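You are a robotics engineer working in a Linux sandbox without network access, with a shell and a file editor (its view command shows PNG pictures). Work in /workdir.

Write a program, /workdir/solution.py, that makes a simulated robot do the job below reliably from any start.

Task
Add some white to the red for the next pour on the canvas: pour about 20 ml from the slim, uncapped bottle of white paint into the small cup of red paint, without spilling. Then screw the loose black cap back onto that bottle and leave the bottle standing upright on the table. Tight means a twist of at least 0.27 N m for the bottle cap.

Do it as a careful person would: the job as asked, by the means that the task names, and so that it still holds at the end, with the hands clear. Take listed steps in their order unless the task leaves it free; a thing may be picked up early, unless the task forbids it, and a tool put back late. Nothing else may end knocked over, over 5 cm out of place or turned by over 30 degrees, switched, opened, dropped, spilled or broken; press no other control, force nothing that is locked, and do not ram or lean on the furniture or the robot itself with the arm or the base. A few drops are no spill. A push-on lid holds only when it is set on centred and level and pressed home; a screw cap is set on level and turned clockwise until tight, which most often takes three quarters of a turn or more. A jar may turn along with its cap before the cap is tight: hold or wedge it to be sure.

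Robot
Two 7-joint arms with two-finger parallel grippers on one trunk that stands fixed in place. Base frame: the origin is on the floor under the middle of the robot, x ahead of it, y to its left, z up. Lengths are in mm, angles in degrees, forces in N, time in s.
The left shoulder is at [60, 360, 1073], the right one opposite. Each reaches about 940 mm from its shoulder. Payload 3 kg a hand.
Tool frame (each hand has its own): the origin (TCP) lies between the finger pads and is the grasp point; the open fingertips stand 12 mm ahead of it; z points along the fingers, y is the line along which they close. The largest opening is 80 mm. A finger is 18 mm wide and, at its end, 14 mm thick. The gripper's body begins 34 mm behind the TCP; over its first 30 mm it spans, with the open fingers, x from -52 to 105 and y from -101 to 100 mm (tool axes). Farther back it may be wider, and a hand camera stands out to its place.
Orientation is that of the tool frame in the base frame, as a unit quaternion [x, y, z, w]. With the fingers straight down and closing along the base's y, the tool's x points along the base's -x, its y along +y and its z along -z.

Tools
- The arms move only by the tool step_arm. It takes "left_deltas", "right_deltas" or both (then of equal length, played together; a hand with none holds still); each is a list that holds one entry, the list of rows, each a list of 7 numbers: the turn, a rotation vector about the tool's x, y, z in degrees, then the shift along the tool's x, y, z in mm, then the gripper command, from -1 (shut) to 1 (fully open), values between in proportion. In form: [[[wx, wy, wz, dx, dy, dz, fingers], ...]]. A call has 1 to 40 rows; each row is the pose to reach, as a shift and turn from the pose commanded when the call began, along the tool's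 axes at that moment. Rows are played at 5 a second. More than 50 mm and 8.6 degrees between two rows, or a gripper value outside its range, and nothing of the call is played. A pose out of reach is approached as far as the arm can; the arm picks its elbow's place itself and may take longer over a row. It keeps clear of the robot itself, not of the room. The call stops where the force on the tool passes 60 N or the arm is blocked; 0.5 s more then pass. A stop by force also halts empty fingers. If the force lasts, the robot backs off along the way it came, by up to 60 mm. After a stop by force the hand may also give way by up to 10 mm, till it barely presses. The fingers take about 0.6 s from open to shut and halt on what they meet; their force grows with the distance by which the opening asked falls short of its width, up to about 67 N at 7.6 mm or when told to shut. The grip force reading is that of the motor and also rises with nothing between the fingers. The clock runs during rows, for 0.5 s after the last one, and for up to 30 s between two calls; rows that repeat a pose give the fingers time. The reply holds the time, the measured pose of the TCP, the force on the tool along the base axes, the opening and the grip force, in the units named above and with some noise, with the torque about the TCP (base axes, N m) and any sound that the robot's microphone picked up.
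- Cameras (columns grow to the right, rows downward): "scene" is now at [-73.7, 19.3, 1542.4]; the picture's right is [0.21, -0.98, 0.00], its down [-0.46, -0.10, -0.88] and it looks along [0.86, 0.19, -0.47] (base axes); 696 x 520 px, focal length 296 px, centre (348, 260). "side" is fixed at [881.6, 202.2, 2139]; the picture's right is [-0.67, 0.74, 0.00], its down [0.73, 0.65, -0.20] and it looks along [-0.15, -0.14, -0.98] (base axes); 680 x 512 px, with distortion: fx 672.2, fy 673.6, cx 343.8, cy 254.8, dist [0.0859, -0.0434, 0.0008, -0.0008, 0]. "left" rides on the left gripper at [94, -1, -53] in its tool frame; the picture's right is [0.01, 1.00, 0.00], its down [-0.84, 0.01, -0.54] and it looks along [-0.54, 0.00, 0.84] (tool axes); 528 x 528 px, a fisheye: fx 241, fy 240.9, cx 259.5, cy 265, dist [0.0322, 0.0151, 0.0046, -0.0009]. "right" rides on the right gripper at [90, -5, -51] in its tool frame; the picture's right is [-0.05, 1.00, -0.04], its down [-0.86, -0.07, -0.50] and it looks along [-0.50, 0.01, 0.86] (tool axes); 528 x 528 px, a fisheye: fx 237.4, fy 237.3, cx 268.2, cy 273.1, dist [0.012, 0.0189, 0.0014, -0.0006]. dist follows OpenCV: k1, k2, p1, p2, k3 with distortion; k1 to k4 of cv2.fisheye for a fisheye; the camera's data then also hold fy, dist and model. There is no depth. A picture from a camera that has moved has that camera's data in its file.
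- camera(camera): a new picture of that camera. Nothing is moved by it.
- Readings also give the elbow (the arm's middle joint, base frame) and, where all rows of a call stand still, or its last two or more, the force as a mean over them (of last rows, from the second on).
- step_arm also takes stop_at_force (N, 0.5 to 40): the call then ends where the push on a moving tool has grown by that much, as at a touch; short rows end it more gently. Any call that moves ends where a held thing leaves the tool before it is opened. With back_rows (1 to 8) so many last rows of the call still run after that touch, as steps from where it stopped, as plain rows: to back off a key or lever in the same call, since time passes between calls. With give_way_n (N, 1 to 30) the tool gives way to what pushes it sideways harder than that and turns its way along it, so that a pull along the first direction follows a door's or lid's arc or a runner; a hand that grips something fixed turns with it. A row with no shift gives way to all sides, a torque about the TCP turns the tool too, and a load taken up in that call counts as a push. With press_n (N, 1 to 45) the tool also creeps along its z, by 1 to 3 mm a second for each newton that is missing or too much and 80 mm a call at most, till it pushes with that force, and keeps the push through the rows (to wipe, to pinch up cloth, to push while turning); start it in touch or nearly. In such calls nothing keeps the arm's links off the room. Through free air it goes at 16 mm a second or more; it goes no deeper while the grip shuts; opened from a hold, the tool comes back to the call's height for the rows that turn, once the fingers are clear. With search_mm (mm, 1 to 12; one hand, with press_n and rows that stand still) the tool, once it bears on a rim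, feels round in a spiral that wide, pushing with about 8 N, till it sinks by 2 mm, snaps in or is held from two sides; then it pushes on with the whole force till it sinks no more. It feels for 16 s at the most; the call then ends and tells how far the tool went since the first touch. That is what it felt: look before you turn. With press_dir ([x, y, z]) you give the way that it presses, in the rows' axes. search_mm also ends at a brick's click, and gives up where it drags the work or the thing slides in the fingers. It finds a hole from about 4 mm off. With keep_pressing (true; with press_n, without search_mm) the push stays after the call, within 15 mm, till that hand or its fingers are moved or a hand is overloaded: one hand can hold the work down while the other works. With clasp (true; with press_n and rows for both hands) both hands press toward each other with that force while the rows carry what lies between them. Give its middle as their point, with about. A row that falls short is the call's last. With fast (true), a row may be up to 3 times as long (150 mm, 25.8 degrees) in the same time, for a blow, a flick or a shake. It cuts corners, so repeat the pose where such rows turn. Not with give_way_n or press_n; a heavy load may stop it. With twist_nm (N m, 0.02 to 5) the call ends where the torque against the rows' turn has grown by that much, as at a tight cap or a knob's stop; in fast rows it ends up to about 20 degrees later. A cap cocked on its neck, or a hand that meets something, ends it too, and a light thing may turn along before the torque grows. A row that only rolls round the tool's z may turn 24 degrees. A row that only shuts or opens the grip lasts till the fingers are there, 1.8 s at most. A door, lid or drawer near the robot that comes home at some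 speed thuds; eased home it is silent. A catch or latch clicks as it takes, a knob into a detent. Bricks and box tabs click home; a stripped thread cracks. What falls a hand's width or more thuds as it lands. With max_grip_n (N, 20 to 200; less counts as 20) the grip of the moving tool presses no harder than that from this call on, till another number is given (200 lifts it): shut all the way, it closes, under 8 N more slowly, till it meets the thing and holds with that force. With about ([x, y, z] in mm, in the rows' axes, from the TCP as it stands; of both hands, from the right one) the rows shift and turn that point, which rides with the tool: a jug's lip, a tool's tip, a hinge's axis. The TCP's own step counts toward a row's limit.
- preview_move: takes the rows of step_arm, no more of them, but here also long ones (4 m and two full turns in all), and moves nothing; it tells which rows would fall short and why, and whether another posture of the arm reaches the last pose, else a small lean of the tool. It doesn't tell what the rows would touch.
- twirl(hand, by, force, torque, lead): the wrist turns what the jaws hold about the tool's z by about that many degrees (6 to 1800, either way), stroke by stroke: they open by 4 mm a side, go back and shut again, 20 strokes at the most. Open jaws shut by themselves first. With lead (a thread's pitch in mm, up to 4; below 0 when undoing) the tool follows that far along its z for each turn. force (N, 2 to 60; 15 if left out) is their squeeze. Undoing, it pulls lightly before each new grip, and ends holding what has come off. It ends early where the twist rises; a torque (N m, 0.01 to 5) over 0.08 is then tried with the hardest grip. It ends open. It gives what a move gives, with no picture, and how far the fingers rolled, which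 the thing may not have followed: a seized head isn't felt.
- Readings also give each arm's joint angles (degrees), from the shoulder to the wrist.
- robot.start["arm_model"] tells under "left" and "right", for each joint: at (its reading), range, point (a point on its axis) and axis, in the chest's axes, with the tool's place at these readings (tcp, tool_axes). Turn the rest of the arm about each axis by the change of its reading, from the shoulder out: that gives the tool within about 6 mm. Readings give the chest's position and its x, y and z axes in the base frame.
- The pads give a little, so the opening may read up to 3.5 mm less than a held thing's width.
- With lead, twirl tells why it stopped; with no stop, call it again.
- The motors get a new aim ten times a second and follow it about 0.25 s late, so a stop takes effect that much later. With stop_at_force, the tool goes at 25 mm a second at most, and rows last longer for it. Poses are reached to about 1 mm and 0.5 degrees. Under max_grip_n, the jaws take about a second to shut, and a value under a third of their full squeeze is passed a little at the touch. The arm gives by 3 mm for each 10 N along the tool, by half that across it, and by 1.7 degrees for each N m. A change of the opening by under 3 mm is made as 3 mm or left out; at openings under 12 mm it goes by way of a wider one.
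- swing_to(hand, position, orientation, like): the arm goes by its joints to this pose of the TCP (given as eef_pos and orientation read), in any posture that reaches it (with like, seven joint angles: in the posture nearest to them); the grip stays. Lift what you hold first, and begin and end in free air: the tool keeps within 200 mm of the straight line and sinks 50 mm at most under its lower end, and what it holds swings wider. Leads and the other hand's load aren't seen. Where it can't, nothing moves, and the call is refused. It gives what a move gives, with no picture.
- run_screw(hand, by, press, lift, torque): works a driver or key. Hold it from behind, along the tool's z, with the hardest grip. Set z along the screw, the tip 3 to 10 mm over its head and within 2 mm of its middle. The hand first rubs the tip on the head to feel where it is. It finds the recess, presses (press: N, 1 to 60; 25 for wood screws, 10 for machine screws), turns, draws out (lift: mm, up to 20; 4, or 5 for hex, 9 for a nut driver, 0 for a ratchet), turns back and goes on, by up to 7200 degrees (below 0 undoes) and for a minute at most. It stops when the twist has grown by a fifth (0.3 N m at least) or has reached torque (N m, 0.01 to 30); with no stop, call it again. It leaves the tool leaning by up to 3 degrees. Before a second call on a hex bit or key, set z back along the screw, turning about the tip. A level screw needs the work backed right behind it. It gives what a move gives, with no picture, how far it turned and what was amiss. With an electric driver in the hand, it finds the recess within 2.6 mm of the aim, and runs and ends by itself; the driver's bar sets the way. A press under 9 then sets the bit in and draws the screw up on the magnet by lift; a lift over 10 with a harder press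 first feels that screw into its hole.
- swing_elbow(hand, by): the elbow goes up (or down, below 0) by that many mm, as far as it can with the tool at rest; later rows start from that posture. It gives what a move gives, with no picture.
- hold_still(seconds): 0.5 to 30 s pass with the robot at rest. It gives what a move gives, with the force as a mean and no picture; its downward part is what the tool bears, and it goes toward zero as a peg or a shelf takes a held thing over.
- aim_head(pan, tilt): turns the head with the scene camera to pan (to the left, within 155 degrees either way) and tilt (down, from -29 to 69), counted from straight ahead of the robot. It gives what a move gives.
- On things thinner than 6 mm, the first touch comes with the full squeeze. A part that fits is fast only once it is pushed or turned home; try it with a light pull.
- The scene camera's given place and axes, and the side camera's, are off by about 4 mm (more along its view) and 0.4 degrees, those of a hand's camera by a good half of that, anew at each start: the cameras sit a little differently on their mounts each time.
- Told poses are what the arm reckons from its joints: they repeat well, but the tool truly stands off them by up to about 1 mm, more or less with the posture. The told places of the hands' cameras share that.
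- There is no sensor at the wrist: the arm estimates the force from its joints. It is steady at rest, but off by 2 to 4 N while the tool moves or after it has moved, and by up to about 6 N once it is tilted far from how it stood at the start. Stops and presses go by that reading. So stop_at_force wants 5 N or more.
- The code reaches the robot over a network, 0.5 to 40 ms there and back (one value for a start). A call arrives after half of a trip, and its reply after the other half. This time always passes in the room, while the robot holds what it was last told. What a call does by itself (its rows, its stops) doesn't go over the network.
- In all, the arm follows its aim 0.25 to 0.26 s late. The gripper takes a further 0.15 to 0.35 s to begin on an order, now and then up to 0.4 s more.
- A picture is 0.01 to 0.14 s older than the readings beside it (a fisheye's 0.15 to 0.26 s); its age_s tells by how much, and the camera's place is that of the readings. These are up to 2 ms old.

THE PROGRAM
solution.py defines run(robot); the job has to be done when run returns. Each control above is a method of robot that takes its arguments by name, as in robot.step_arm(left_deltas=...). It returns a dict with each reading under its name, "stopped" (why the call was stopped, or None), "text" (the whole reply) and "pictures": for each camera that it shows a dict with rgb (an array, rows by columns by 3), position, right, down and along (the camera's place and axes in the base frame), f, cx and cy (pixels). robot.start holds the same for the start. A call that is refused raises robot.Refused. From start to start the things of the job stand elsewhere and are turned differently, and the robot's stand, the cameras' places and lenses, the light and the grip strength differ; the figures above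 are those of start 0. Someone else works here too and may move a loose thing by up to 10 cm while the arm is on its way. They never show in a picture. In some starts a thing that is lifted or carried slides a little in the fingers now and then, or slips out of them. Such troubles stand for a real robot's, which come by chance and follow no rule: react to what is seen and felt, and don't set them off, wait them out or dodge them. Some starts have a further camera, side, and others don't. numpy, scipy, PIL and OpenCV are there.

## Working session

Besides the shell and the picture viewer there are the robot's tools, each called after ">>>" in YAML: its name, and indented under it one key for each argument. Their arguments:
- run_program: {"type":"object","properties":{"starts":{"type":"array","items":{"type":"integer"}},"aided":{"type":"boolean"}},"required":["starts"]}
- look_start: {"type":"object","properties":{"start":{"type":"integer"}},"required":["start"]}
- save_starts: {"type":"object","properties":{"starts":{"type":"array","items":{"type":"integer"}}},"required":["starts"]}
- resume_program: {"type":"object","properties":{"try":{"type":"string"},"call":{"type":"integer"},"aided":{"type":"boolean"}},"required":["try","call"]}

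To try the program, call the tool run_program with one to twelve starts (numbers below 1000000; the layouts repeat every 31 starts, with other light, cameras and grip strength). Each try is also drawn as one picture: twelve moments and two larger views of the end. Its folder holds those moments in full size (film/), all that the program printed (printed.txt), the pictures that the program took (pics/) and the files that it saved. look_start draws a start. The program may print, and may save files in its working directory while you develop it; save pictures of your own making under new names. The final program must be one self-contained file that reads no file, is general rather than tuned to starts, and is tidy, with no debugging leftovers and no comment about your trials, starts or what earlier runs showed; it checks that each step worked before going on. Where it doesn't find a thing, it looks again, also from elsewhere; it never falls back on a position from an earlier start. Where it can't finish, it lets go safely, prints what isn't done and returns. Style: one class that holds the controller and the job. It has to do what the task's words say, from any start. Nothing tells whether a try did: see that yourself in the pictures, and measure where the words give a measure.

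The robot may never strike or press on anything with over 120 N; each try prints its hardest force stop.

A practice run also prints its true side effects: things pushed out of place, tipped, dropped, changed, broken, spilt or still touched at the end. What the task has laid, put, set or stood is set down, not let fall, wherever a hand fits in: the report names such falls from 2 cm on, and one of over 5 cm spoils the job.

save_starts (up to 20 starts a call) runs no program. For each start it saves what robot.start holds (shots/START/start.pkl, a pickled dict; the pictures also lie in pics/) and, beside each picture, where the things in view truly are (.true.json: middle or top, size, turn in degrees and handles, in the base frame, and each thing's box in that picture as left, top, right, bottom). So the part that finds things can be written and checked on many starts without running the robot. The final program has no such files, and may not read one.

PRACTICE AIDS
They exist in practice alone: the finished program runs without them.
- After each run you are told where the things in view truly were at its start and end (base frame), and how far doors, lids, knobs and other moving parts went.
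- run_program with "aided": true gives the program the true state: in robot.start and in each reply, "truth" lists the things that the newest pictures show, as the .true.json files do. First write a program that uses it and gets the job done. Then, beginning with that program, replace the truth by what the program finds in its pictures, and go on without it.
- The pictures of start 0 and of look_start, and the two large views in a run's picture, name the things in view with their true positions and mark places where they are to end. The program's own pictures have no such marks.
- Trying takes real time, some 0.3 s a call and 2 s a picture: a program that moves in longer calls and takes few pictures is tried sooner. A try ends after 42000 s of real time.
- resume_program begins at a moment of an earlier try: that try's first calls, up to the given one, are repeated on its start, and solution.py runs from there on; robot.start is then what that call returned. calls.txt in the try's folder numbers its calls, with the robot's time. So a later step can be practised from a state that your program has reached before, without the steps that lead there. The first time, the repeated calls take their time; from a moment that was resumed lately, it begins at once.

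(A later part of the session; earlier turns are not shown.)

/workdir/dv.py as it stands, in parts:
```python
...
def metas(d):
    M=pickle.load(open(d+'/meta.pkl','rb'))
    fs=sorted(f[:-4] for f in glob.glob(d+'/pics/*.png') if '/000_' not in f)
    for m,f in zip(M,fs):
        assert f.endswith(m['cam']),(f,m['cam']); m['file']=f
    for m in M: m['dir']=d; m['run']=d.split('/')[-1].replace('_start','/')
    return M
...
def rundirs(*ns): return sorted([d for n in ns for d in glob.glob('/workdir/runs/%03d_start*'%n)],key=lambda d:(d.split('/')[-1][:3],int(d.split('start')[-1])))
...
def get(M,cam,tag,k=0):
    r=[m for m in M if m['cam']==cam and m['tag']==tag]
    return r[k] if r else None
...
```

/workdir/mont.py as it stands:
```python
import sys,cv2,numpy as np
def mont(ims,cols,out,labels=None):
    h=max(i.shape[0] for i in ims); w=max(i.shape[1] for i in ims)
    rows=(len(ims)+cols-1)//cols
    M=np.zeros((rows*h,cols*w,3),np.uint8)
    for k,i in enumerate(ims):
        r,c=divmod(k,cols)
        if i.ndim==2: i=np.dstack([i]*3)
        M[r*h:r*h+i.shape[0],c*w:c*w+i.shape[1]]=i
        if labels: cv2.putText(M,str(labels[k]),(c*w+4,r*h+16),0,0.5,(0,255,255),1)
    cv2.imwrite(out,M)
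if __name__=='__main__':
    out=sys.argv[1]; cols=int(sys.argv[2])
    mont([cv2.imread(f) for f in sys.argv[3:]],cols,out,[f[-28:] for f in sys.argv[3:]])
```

```bash
cd /workdir && cat src/m_job.py
```

```text
# ---------------------------------------------------------------- the job

class PaintJob:
    """The controller and the job. A step that can't be done raises RuntimeError."""

    def __init__(self, robot):
        self.robot = robot
        self.state = dict(robot.start)
        self.arms = {hand: make_arm(robot.start, hand) for hand in HANDS}
        self.aim = {hand: self.pose(hand) for hand in HANDS}
        self.opening = {hand: 80.0 for hand in HANDS}
        self.camera_offsets = {}
        self.table = None  # the height of its top
        self.bottle = self.cup = self.cap = None  # the middles of their feet
        self.bottle_scale = self.cup_scale = 1.0
        self.clutter = []  # upright cylinders (x, y, top, radius)
        self.free_spots = None
        self.holder = None  # the hand that holds the bottle
        self.mouth = self.lean = None  # the held bottle's mouth in the tool frame, its turn about the tool's y
        self.wrist_side = None

    # ------------------------------------------------------------ moving

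    def call(self, control, **arguments):
        reply = getattr(self.robot, control)(**arguments)
        self.state.update(reply)
        return reply

    def pose(self, hand):
        return (np.array(self.state[hand + "_eef_pos"]),
                Rotation.from_quat(self.state[hand + "_orientation"]).as_matrix())

    def joints(self, hand):
        return np.array(self.state[hand + "_joint angles"])

    def gap(self, hand):
        return self.state[hand + "_finger_gap"]

    def off_aim(self, hand, pose):
        """How far the hand stands from a pose, in mm and in degrees."""
        place, tool = self.pose(hand)
        return np.linalg.norm(place - pose[0]), np.degrees(Rotation.from_matrix(tool.T @ pose[1]).magnitude())

    def play(self, hand, poses, **options):
        """Go through the poses, a row each. Returns why the motion stopped early, or None."""
        for first in range(0, len(poses), 40):
            chunk = poses[first:first + 40]
            origin, axes = self.aim[hand]
            rows = [[*np.degrees(Rotation.from_matrix(axes.T @ tool).as_rotvec()).tolist(),
                     *(axes.T @ (place - origin)).tolist(), float(self.opening[hand]) / 40 - 1]
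                    for place, tool in chunk]
            stopped = self.call("step_arm", **{hand + "_deltas": [rows]}, **options)["stopped"]
            shift, angle = self.off_aim(hand, chunk[-1])
            self.aim[hand] = self.pose(hand) if stopped or shift > 2.5 or angle > 1.2 else chunk[-1]
            if stopped:
                return stopped
        return None

    def line(self, hand, place, tool, step, swing):
        origin, axes = self.aim[hand]
        twist = Rotation.from_matrix(axes.T @ (axes if tool is None else tool)).as_rotvec()
        count = int(max(np.linalg.norm(place - origin) / step, np.degrees(np.linalg.norm(twist)) / swing)) + 1
        shares = np.convolve(np.ones(count), np.ones(min(count, 3))).cumsum()
        return [(origin + s * (place - origin), axes @ Rotation.from_rotvec(s * twist).as_matrix())
                for s in shares / shares[-1]]

    def follow(self, hand, poses):
        """Play poses that lead through free air."""
        stopped = self.play(hand, poses)
        shift, angle = self.off_aim(hand, poses[-1])
        if stopped or shift > 8 or angle > 3:
            raise RuntimeError(f"the {hand} hand didn't get where it was sent ({stopped or 'out of reach'})")

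    def move(self, hand, place, tool=None, step=35.0, swing=6.0):
        self.follow(hand, self.line(hand, place, tool, step, swing))

    def shift(self, hand, by, step=35.0):
        self.move(hand, self.aim[hand][0] + by, step=step)

    def settle(self, hand, place, tool):
        """Go to a pose, and take out what the arm misses it by."""
        self.move(hand, place, tool, step=15)
        for _ in range(3):
            if self.off_aim(hand, (place, tool))[0] < 0.6:
                break
            self.play(hand, [(self.aim[hand][0] + 0.8 * (place - self.pose(hand)[0]), tool)])

    def touch_down(self, hand, depth):
        """Lower the hand till it meets something, by this much at most. Returns whether it did."""
        place, tool = self.aim[hand]
        steps = np.linspace(0, depth, int(depth / 2) + 2)[1:]
        return self.play(hand, [(place - s * UP, tool) for s in steps], stop_at_force=6) is not None

    def swing(self, hand, place, tool, posture):
        reply = self.call("swing_to", hand=hand, position=place.tolist(), like=posture.tolist(),
                          orientation=Rotation.from_matrix(tool).as_quat().tolist())
        self.aim[hand] = self.pose(hand)
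        if reply["stopped"] or self.off_aim(hand, (place, tool))[0] > 10:
            raise RuntimeError(f"the {hand} arm didn't get where it was swung ({reply['stopped']})")

    def fingers(self, hand, opening, **options):
        self.opening[hand] = min(opening, 80.0)
        self.play(hand, [self.aim[hand]] * 2, **options)

    def release(self, hand, opening):
        """Open by stages, so that nothing that clings to a pad is flung."""
        width = self.gap(hand)
        for stage in (width + 4, width + 7.5, width + 11, width + 16, opening):
            if stage <= opening:
                self.fingers(hand, stage)

    def hover(self, hand, place, yaw=0.0):
        """Bring the empty hand to a place high over the table, fingers down."""
        arm, place, tool = self.arms[hand], np.array(place, float), down_tool(yaw)
        if self.aim[hand][1][2, 2] < -0.7:
            self.move(hand, place, tool, step=45, swing=8)
        else:
            posture, _ = arm_reach(arm, np.array([[0.0, 0, 0, 110, 0, 70, 0]]), place[None], tool[None])
            self.swing(hand, place, tool, posture[0])

    def park(self, hand):
        self.hover(hand, [500, 420 * self.arms[hand].mirror, 1130])

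    # ------------------------------------------------------------ planning

    def posts(self, *names):
        """The named things and the clutter, as upright cylinders."""
        sizes = {"bottle": (BOTTLE_HEIGHT + 5, BOTTLE_RADIUS), "cup": (CUP_HEIGHT, CUP_RADIUS),
                 "cap": (CAP_HEIGHT, CAP_RADIUS)}
        return self.clutter + [(*getattr(self, name)[:2], self.table + sizes[name][0], sizes[name][1])
                               for name in names if getattr(self, name) is not None]

    def bearing(self, hand, place):
        return azimuth(place - self.arms[hand].points[0])

    def level_posture(self, hand, place, side):
        """A rough posture for level fingers; side tells which way the wrist is bent."""
        base = -self.arms[hand].mirror * self.bearing(hand, place)
        return np.array([base + 10 * side, 45, 0, 100, -125 * side, 60, -25 * side])

    def down_posture(self, hand, place, yaw):
        mirror, bearing = self.arms[hand].mirror, self.bearing(hand, place)
        return np.array([-mirror * bearing, 35, 0, 80, 0, 65, mirror * (yaw - bearing)])

    def rate(self, hand, postures, paths, posts):
        """For each path of poses: its least slack in the joints, its least room, and its first posture."""
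        arm, joints = self.arms[hand], np.array(postures, float)
        slack = room = np.full(len(paths), 999.0)
        first = None
        for poses in zip(*paths):
            joints, spare = arm_reach(arm, joints, np.array([p[0] for p in poses]), np.array([p[1] for p in poses]))
            first = joints if first is None else first
            balls = arm_balls(arm, joints)
            over_table = (balls[..., 2] - balls[..., 3]).min(1) - self.table
            slack = np.minimum(slack, spare)
            room = np.minimum(room, np.where(over_table < 0, over_table, room_left(balls, posts)))
        return slack, room, first

    @staticmethod
    def merit(slack, room):
        """Above zero for a path that can be taken; it rises with both margins till they are ample."""
        return np.minimum(np.minimum(1.5 * (slack - 7), room - 3), 25)

    def plan_grasp(self, hand, side, height):
        """The best way for level fingers to come at the bottle."""
        bends = np.arange(14.0, 92.0, 4.0)
        yaws = self.bearing(hand, self.bottle) + self.arms[hand].mirror * side * bends
        grip = self.bottle + height * UP
        paths = [[(grip - back * heading(yaw) + lift * UP, level_tool(yaw)) for back, lift in
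                  [(STAND_OFF, 150), (STAND_OFF, 0), (60, 0), (30, 0), (0, 0), (0, 80)]] for yaw in yaws]
        slack, room, first = self.rate(hand, [self.level_posture(hand, grip, side)] * len(paths), paths,
                                       self.posts("cup", "cap"))
        merit = self.merit(slack, room)
        best = np.argmax(merit - 0.05 * np.abs(bends - 36))
        return SimpleNamespace(merit=merit[best], yaw=yaws[best], posture=first[best])

    def pour_pose(self, plan, tilt, mouth, lean):
        """The tool's pose with the bottle tipped by tilt and its lip over the cup."""
        ahead = heading(plan.way)
        upright = level_tool(plan.yaw) @ turn([0, 1, 0], -lean)
        tool = turn(np.cross(UP, ahead), tilt) @ upright
        lip = mouth + upright.T @ ahead * NECK_RADIUS
        over_rim = np.interp(tilt, [0, 45, 70, 85, 100], [190, 108, 58, 38, 33]) + plan.lift
        short = np.interp(tilt, [0, LOOK_TILT], [80, 6])
        return self.cup + (CUP_HEIGHT * self.cup_scale + over_rim) * UP - short * ahead - tool @ lip, tool

    def plan_pour(self, hand, side):
        """The best way to tip the bottle so that the hand's own camera looks into the cup."""
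        mirror, bearing = self.arms[hand].mirror, self.bearing(hand, self.cup)
        plans = [SimpleNamespace(yaw=bearing + mirror * side * bend, way=bearing + mirror * (side * bend - slant),
                                 lift=max(0, slant - 70), cost=0.05 * abs(bend - 38) + 0.4 * (slant - 50))
                 for bend in range(18, 64, 5) for slant in (50, 56, 62, 70, 80)]
        mouth = np.array([BOTTLE_HEIGHT - GRIP_HEIGHT, 0, 0])
        paths = [[self.pour_pose(plan, tilt, mouth, 0) for tilt in range(0, 113, 14)] for plan in plans]
        slack, room, _ = self.rate(hand, [self.level_posture(hand, self.cup, side)] * len(paths), paths,
                                   self.posts("cup"))
        for plan, merit in zip(plans, self.merit(slack, room + 10)):
            plan.merit = merit
        return max(plans, key=lambda plan: (plan.merit > 0, plan.merit - plan.cost))

    def plan_stand(self, hand, side):
        """The best free spot at which the left hand can hold the bottle while the right one caps it."""
        spots = self.free_spots[(apart(self.free_spots, self.cup) > 95) & (apart(self.free_spots, self.cap) > 90)]
        if not len(spots):
            raise RuntimeError("there is no free spot on the table to stand the bottle on")
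        over = [[(spot + lift * UP, down_tool(0)) for lift in (200, 155)] for spot in spots]
        slack, _, _ = self.rate("right", [self.down_posture("right", spot, 0) for spot in spots], over, [])
        worth = np.minimum(self.merit(slack, 999), 0.3 * (apart(spots, self.cap) - 110))
        plans = [SimpleNamespace(spot=spots[i], merit=worth[i], bend=bend,
                                 yaw=self.bearing(hand, spots[i]) + self.arms[hand].mirror * side * bend)
                 for i in np.argsort(apart(spots, [730, -20, 0]) / 100 - worth)[:60] for bend in (25, 38, 52)]
        paths = [[(plan.spot + (GRIP_HEIGHT + lift) * UP - back * heading(plan.yaw), level_tool(plan.yaw))
                  for back, lift in [(0, 80), (0, 0), (45, 0), (STAND_OFF, 0)]] for plan in plans]
        slack, room, _ = self.rate(hand, [self.level_posture(hand, plan.spot, side) for plan in plans], paths,
                                   self.posts("cup", "cap"))
        for plan, merit in zip(plans, self.merit(slack, room - 10)):
            plan.merit = min(plan.merit, merit)
        return max(plans, key=lambda plan: plan.merit - 0.05 * abs(plan.bend - 38)
                   - apart(plan.spot, [730, -20, 0]) / 50)

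    def plan_cap_grasp(self):
        """The best way for the right hand to come down on the cap; it leans only where it must to reach."""
        bearing = self.bearing("right", self.cap)
        options = [(bearing + yaw, 0) for yaw in range(-90, 181, 15)]
        options += [(bearing + yaw, lean) for yaw in (-30, 0, 30) for lean in (10, 18)]
        options += [(bearing + yaw, -lean) for yaw in (150, 175) for lean in (15, 25, 35)]
        posts = self.posts("bottle", "cup")
        if self.holder == "left":
            posts += [(x, y, z + r, r) for x, y, z, r in arm_balls(self.arms["left"], self.joints("left")[None])[0, :-2]]
        paths = [[(self.cap + lift * UP, down_tool(yaw, lean)) for lift in (120, 60, 16)] for yaw, lean in options]
        slack, room, _ = self.rate("right", [self.down_posture("right", self.cap, yaw) for yaw, _ in options],
                                   paths, posts)
        merit = self.merit(slack, room + 5)
        cost = np.array([0.03 * abs(yaw - 60) + (18 + 0.3 * abs(lean) if lean else 0) for yaw, lean in options])
        best = np.argmax(np.where(merit > 0, merit - cost, merit - 100))
        return SimpleNamespace(merit=merit[best], yaw=options[best][0], lean=options[best][1])
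```

```bash
cd /workdir && cat dev/collect.py dv.py
```

```text
import pickle, traceback
class Collect(PaintJob):
    def __init__(s, robot):
        s.T = {}; s.ncall = 0; s.meta = []; s.logf = open('log.txt', 'w'); s.tag = ''
        super().__init__(robot)
        s.upd(robot.start)
    def upd(s, r):
        seen = []
        for t in r.get('truth', []) or []:
            s.T[t['name']] = t; seen.append(t['name'])
        return seen
    def log(s, *a):
        with np.printoptions(precision=1, suppress=True, linewidth=200):
            print(s.ncall, s.state['time_s'], *a, file=s.logf, flush=True)
    def call(s, control, **kw):
        r = super().call(control, **kw); s.ncall += 1
        ex = [l for l in r['text'].split('\n') if l and not l.startswith(('left', 'right', 'chest', 'head', 'time'))]
        if ex and control != 'camera': s.log(control, ex)
        return r
    def pic(s, cam, tag):
        r = s.call('camera', camera=cam); seen = s.upd(r)
        s.meta.append(dict(n=s.ncall, cam=cam, tag=tag, truth=dict(s.T), seen=seen,
                           st={k: v for k, v in s.state.items() if k not in ('pictures', 'truth', 'text', 'arm_model')}))
        pickle.dump(s.meta, open('meta.pkl', 'wb'))
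        ft = lambda t: np.array([*t['centre'][:2], s.table], float)
        names = dict(bottle='white paint bottle', cup='red paint cup', cap='bottle cap')
        if s.table is None and names['cup'] in s.T: s.table = float(s.T[names['cup']]['foot_top_z'][0])
        for k, n in names.items():
            if n in s.T and s.table is not None: setattr(s, k, ft(s.T[n]))
        s.log(cam, tag, s.pose(cam)[0] if cam in HANDS else '', s.gap(cam) if cam in HANDS else '',
              [(k, s.T[n]['centre'], s.T[n]['tilt']) for k, n in names.items() if n in seen])
    def go(s):
        s.call('aim_head', pan=4, tilt=40)
        s.hover('left', (600, 290, 1100)); s.hover('right', (600, -230, 1080))
        for c in ('scene', 'left', 'right'): s.pic(c, 'survey')
        s.hover('right', (720, -200, 1050)); s.pic('right', 'survey2')
        s.hover('left', (700, 160, 1070)); s.pic('left', 'survey2')
        s.park('left'); s.hover('right', (660, -40, 1080)); s.pic('right', 'survey3')
        s.park('right'); s.pic('scene', 'survey3')
        s.clutter = [(*t['centre'][:2], s.table + 95, 45) for n, t in s.T.items() if n in ('green paint cup', 'blue paint cup')]
        s.log(list(s.T), s.clutter)
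        s.free_spots = grid(np.arange(735, 830, 15), np.arange(-200, 200, 15), [s.table]).reshape(-1, 3)
        h = 'left'
        for attempt in range(3):
            plans = {side: s.plan_grasp(h, side, GRIP_HEIGHT) for side in (1, -1)}
            side = 1 if plans[1].merit > 3 or plans[1].merit > plans[-1].merit else -1
            p = plans[side]; s.log('grasp', side, p)
            R = level_tool(p.yaw); b0 = s.bottle
            pre = lambda back: s.bottle + GRIP_HEIGHT * UP - back * R[:, 2]
            s.swing(h, pre(STAND_OFF) + 150 * UP, R, p.posture); s.pic(h, 'up')
            if apart(b0, s.bottle) > 15: continue
            s.move(h, pre(STAND_OFF), R); s.pic(h, 'pre')
            if apart(b0, s.bottle) > 15: s.shift(h, 150 * UP); continue
            s.move(h, pre(45), R, step=20); s.pic(h, 'pre2')
            if apart(b0, s.bottle) > 15: s.shift(h, 150 * UP); continue
            s.move(h, pre(0), R, step=15); s.pic(h, 'at')
            if apart(b0, s.bottle) > 15: s.shift(h, -STAND_OFF * R[:, 2]); s.shift(h, 150 * UP); continue
            break
        s.fingers(h, 0); s.pic(h, 'held'); s.holder = h
        s.shift(h, 15 * UP, step=8); s.pic(h, 'lift15')
        s.shift(h, 100 * UP, step=20); s.pic(h, 'lifted')
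        if s.gap(h) < 30: raise RuntimeError('lost')
        pp = s.plan_pour(h, side); s.log('pour', pp); mouth = np.array([BOTTLE_HEIGHT - GRIP_HEIGHT, 0, 0])
        s.move(h, *s.pour_pose(pp, 0, mouth, 0), step=30); s.pic(h, 'tilt0'); s.pic('scene', 'tilt0')
        pp = s.plan_pour(h, side); s.move(h, *s.pour_pose(pp, 0, mouth, 0), step=30)
        s.follow(h, [s.pour_pose(pp, t, mouth, 0) for t in range(6, 61, 6)]); s.pic(h, 'tilt60')
        s.follow(h, [s.pour_pose(pp, t, mouth, 0) for t in range(54, -1, -6)]); s.pic(h, 'tilt0b')
        sp = s.plan_stand(h, side); s.log('stand', sp); R = level_tool(sp.yaw)
        s.move(h, sp.spot + (GRIP_HEIGHT + 90) * UP, R, step=30); s.pic(h, 'overspot')
        s.move(h, sp.spot + (GRIP_HEIGHT + 14) * UP, R, step=25); s.pic(h, 'nearspot')
        s.log(s.touch_down(h, 20)); s.pic(h, 'set')
        r = 'right'
        s.hover(r, (min(s.cap[0] - 50, 740), s.cap[1] - 50, s.table + 250)); s.pic(r, 'far')
        for attempt in range(5):
            cp = s.plan_cap_grasp(); s.log('cap', cp); Rr = down_tool(cp.yaw, cp.lean); k0 = s.cap
            s.opening[r] = 80
            s.move(r, s.cap + 120 * UP, Rr); s.pic(r, 'mid')
            if apart(k0, s.cap) > 15: continue
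            s.opening[r] = 56; s.move(r, s.cap + 45 * UP, Rr); s.pic(r, 'near')
            if apart(k0, s.cap) > 15: s.shift(r, 75 * UP); continue
            s.settle(r, s.cap + 16 * UP, Rr); s.pic(r, 'at')
            if apart(k0, s.cap) > 15: s.shift(r, 105 * UP); continue
            s.fingers(r, 0, max_grip_n=30); s.pic(r, 'held')
            st = s.play(r, s.line(r, s.aim[r][0] + 100 * UP, None, 15, 6)); s.pic(r, 'lifted')
            if not st: break
        s.move(r, s.bottle + unit(s.cap - s.bottle) * 110 + 205 * UP, down_tool(cp.yaw))
        Rr = down_tool(45); s.move(r, s.bottle + 200 * UP, Rr); s.pic(r, 'above')
        if s.gap(r) < 15: raise RuntimeError('lost cap')
        off = s.pose(r)[0] - s.cap; off[2] = 0
        s.settle(r, s.bottle + off + 170 * UP, Rr); s.pic(r, 'over'); s.pic(h, 'over')
        s.log(s.touch_down(r, 22)); s.pic(h, 'touch'); s.pic(r, 'touch')
        s.call('twirl', hand=r, by=720, force=20, torque=TIGHT, lead=3); s.aim[r] = s.pose(r); s.pic(h, 'tw'); s.pic(r, 'tw')
        s.fingers(r, 56); s.shift(r, 70 * UP); s.pic(h, 'capped'); s.park(r)
        w = s.gap(h)
        for g in (w + 4, w + 7.5, w + 11, w + 16, 80):
            s.fingers(h, g); s.pic(h, 'open')
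        s.shift(h, -STAND_OFF * R[:, 2], step=20); s.pic(h, 'end')

def run(robot):
    j = Collect(robot)
    try: j.go()
    except Exception: traceback.print_exc(limit=-3); j.log(traceback.format_exc())
import pickle,glob,os,json
for f in sorted(glob.glob('/workdir/src/*.py')): exec(compile(open(f).read(),f,'exec'))
from mont import mont
np.set_printoptions(precision=2,suppress=True,linewidth=200)
def in_tool(v,st,h):
    R=Rotation.from_quat(st[h+'_orientation']).as_matrix(); t=np.array(st[h+'_eef_pos'])
    w=SimpleNamespace(**vars(v)); w.place=R.T@(v.place-t); w.axes=v.axes@R; return w
def crop(v,P,half,size=360,pts=(),gamma=1):
    u=project(v,np.array(P,float)); k=size/(2*half)
    M=np.array([[k,0,size/2-k*u[0]],[0,k,size/2-k*u[1]]])
    im=cv2.warpAffine(np.clip(v.rgb[:,:,::-1],0,255).astype(np.uint8),M,(size,size),flags=cv2.INTER_CUBIC)
    if gamma!=1: im=(255*(im/255.)**gamma).astype(np.uint8)
    for i,Q in enumerate(pts):
        for q in project(v,Q).reshape(-1,2):
            q=(q-u)*k+size/2
            if 0<=q[0]<size-1 and 0<=q[1]<size-1: im[int(round(q[1])),int(round(q[0]))]=[(0,255,0),(255,255,0),(0,255,255),(255,0,255)][i%4]
    return im
def layouts():
    L={}
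    for i in sorted(int(d) for d in os.listdir('shots')):
        T=L.setdefault(i%31,{})
        for f in glob.glob(f'shots/{i}/pics/*.true.json'):
            for t in json.load(open(f))['things']: T.setdefault(t['name'],t)
    return L
def foot(t): return np.array([*t['centre'][:2],t['foot_top_z'][0]+0.0])
NAMES=dict(bottle='white paint bottle',cup='red paint cup',cap='bottle cap')
def metas(d):
    M=pickle.load(open(d+'/meta.pkl','rb'))
    fs=sorted(f[:-4] for f in glob.glob(d+'/pics/*.png') if '/000_' not in f)
    for m,f in zip(M,fs):
        assert f.endswith(m['cam']),(f,m['cam']); m['file']=f
    for m in M: m['dir']=d; m['run']=d.split('/')[-1].replace('_start','/')
    return M
def picture(m):
    b=m['file']; p=json.load(open(b+'.json')); p['rgb']=cv2.imread(b+'.png')[:,:,::-1]; return p
def tpose(m,h): return np.array(m['st'][h+'_eef_pos']),Rotation.from_quat(m['st'][h+'_orientation']).as_matrix()
def rundirs(*ns): return sorted([d for n in ns for d in glob.glob('/workdir/runs/%03d_start*'%n)],key=lambda d:(d.split('/')[-1][:3],int(d.split('start')[-1])))
_off={}
def offsets(M):
    d=M[0]['dir']
    if d not in _off:
        o={}
        for h in HANDS:
            for m in M:
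                if m['cam']==h and m['st'][h+'_finger_gap']>79:
                    r=camera_offset(in_tool(make_view(picture(m)),m['st'],h),m['st'][h+'_finger_gap'])
                    if r is not None: o[h]=r; break
        _off[d]=o
    return _off[d]
def view_of(M,m):
    v=make_view(picture(m))
    c=m['cam']
    if c in HANDS:
        v.place=v.place+tpose(m,c)[1]@offsets(M)[c]; v.valid=clear_sight(in_tool(v,m['st'],c),m['st'][c+'_finger_gap'])
    if (m['dir'],c) not in _cast:
        first=[x for x in M if x['cam']==c][0]
        if first is m: _cast[m['dir'],c]=colour_cast(v)
        else: view_of(M,first)
    add_planes(v,_cast[m['dir'],c])
    return v
_cast={}
def get(M,cam,tag,k=0):
    r=[m for m in M if m['cam']==cam and m['tag']==tag]
    return r[k] if r else None
def true(m,k): return foot(m['truth'][NAMES[k]])
def topview(v,z,xs=np.arange(1100,540,-2.),ys=np.arange(560,-420,-2.)):
    px=project(v,grid(xs,ys,[z])[:,:,0]).astype(np.float32)
    return cv2.remap(np.clip(v.rgb[:,:,::-1],0,255).astype(np.uint8),px[...,0],px[...,1],cv2.INTER_LINEAR)
```

```bash
cd /workdir && cat mont.py t2.py && ls runs | head -80 && ls runs/007_start22 | head -80
```

```text
import sys,cv2,numpy as np
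def mont(ims,cols,out,labels=None):
    h=max(i.shape[0] for i in ims); w=max(i.shape[1] for i in ims)
    rows=(len(ims)+cols-1)//cols
    M=np.zeros((rows*h,cols*w,3),np.uint8)
    for k,i in enumerate(ims):
        r,c=divmod(k,cols)
        if i.ndim==2: i=np.dstack([i]*3)
        M[r*h:r*h+i.shape[0],c*w:c*w+i.shape[1]]=i
        if labels: cv2.putText(M,str(labels[k]),(c*w+4,r*h+16),0,0.5,(0,255,255),1)
    cv2.imwrite(out,M)
if __name__=='__main__':
    out=sys.argv[1]; cols=int(sys.argv[2])
    mont([cv2.imread(f) for f in sys.argv[3:]],cols,out,[f[-28:] for f in sys.argv[3:]])
from dv import *
D=pickle.load(open('v/caps.pkl','rb'))
around = np.arange(-20, 21) + 1j * np.arange(-20, 21)[:, None]; R=np.abs(around)
inward = -around / np.maximum(R, 1)
def score(g,seen,s1,hp,g0,shares,pen,w=1.0,radius=14.8):
    rim = np.exp(-0.5 * ((R - radius) / w) ** 2); rim/=rim.sum(); core=(R<11.5)/(R<11.5).sum()
    L=np.log(cv2.GaussianBlur(g,(0,0),s1)+10); dark=seen&(L<np.median(L)+1.0)
    image=L-hp*cv2.GaussianBlur(L,(0,0),2.5)
    down, across = np.gradient(image); slope = across + 1j * down; a=np.abs(slope)
    st,di=a/np.hypot(a,g0),slope/(a+1e-9); match=-pen*cv2.filter2D(st,-1,core)
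    for power,share in shares:
        f,k=st*di**power,share*rim*inward**power
        match=match+cv2.filter2D(f.real.astype(np.float32),-1,k.real)+cv2.filter2D(f.imag.astype(np.float32),-1,k.imag)
    return match*(cv2.blur(dark.astype(np.float32),(33,33))>.85)
for par in [(1.3,0,.025,((1,.4),(2,.6)),0),(1.0,1,.02,((1,.4),(2,.6)),0),(1.0,1,.02,((1,.2),(2,.8)),0.5),(1.0,1,.012,((1,.2),(2,.5),(4,.3)),0.5),(1.3,1,.012,((1,.2),(2,.5),(4,.3)),0.5),(1.0,.7,.02,((1,.2),(2,.5),(4,.3)),0.5),(1.0,1,.02,((1,.2),(2,.5),(4,.3)),0.8),(0.8,1,.03,((1,.2),(2,.5),(4,.3)),0.5)]:
    print(par)
    for tag in ('survey','survey2','far','mid','near'):
        r=np.array([[S[x[4]].max(),S[x[5]].max()] for x in D if x[1]==tag for S in [score(x[2],x[3],*par)]])
        print('   ',tag,'true',np.sort(r[:,0])[[0,1,2,len(r)//2]],'false',np.sort(r[:,1])[[len(r)//2,-2,-1]],'ratio',np.sort(r[:,0]/r[:,1])[:3])
004_start22
005_start22
006_start22
007_start22
008_start1
008_start22
008_start5
008_start9
009_start22
010_start22
011_start0
011_start10
011_start11
011_start12
011_start13
011_start14
011_start2
011_start3
011_start4
011_start6
011_start7
011_start8
012_start15
012_start16
012_start17
012_start18
012_start19
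012_start20
012_start21
012_start23
012_start24
012_start25
012_start26
012_start27
013_start26
014_start10
014_start13
014_start14
014_start16
014_start17
014_start20
014_start22
014_start25
014_start26
014_start4
014_start6
014_start8
015_start10
016_start10
016_start13
016_start16
016_start17
016_start20
016_start22
016_start25
016_start26
016_start4
016_start6
017_start26
018_start26
calls.txt
d000_left_60.pkl
d001_right_60.pkl
d002_left_80_3.pkl
d003_right_80_3.pkl
d004_left_94_3.pkl
d005_right_94_3.pkl
d006_left_96_0.pkl
d007_right_96_0.pkl
d008_left_96_2.pkl
d009_right_96_2.pkl
d010_left_96_4.pkl
d011_right_96_4.pkl
d012_left_96_10.pkl
d013_right_96_10.pkl
d014_left_98_0.pkl
d015_right_98_0.pkl
d016_left_98_2.pkl
d017_right_98_2.pkl
d018_left_98_4.pkl
d019_right_98_4.pkl
d020_left_98_10.pkl
d021_right_98_10.pkl
d022_left_100_0.pkl
d023_right_100_0.pkl
d024_left_100_2.pkl
d025_right_100_2.pkl
d026_left_100_4.pkl
d027_right_100_4.pkl
d028_left_100_10.pkl
d029_right_100_10.pkl
d030_left_102_0.pkl
d031_right_102_0.pkl
d032_left_102_2.pkl
d033_right_102_2.pkl
d034_left_102_4.pkl
d035_right_102_4.pkl
d036_left_102_10.pkl
d037_right_102_10.pkl
d038_left_104_0.pkl
d039_right_104_0.pkl
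d040_left_104_2.pkl
d041_right_104_2.pkl
d042_left_104_4.pkl
d043_right_104_4.pkl
d044_left_104_10.pkl
d045_right_104_10.pkl
d046_left_end.pkl
d047_right_end.pkl
d048_left_end.pkl
d049_right_end.pkl
d050_left_end.pkl
d051_right_end.pkl
film
film.png
pics
printed.txt
solution.py
```

```bash
cd /workdir && cat > t.py <<'E'
from dv import *
d=rundirs(11,12)[3]; M=metas(d); print(d,[(m['cam'][0],m['tag']) for m in M])
ims=[cv2.imread(get(M,'left',t)['file']+'.png') for t in ('up','pre','pre2','held','lifted','tilt60','set','over','capped')]
cv2.imwrite('v/a.png',np.vstack([np.hstack(ims[i:i+3]) for i in (0,3,6)]))
E
python3 t.py
```

```text
/workdir/runs/011_start4 [('s', 'survey'), ('l', 'survey'), ('r', 'survey'), ('r', 'survey2'), ('l', 'survey2'), ('r', 'survey3'), ('s', 'survey3'), ('l', 'up'), ('l', 'pre'), ('l', 'pre2'), ('l', 'at'), ('l', 'held'), ('l', 'lift15'), ('l', 'lifted'), ('l', 'tilt0'), ('s', 'tilt0'), ('l', 'tilt60'), ('l', 'tilt0b'), ('l', 'overspot'), ('l', 'nearspot'), ('l', 'set')]Traceback (most recent call last):
  File "/workdir/t.py", line 3, in <module>
    ims=[cv2.imread(get(M,'left',t)['file']+'.png') for t in ('up','pre','pre2','held','lifted','tilt60','set','over','capped')]
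                    ~~~~~~~~~~~~~~~^^^^^^^^
TypeError: 'NoneType' object is not subscriptable
```

View /workdir/v/a.png

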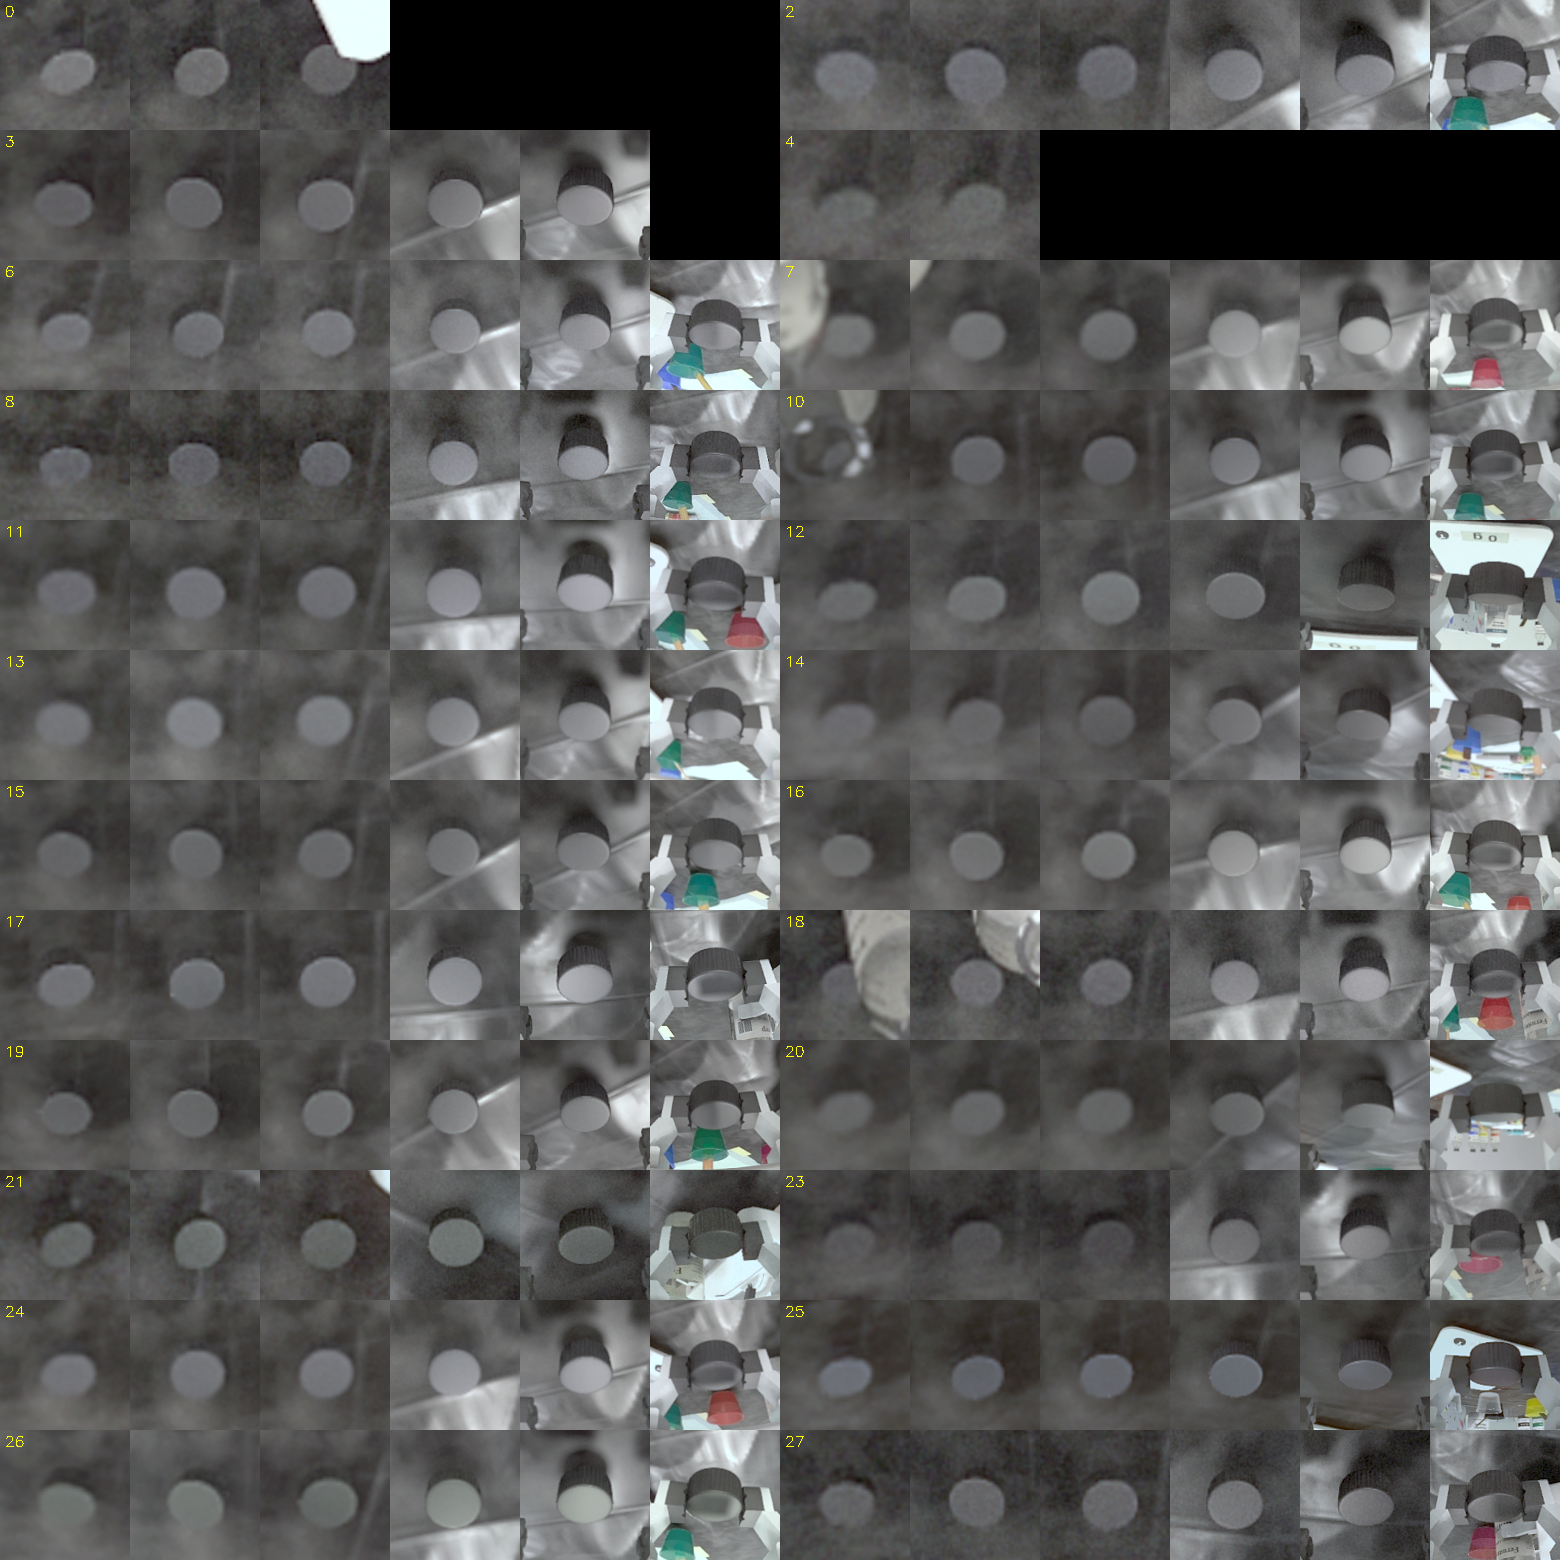

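```bash
cd /workdir && sed -i 's/\[3\]; M/[4]; M/; s/; print(d,.*//' t.py && python3 t.py
```

```text
(no output)
```

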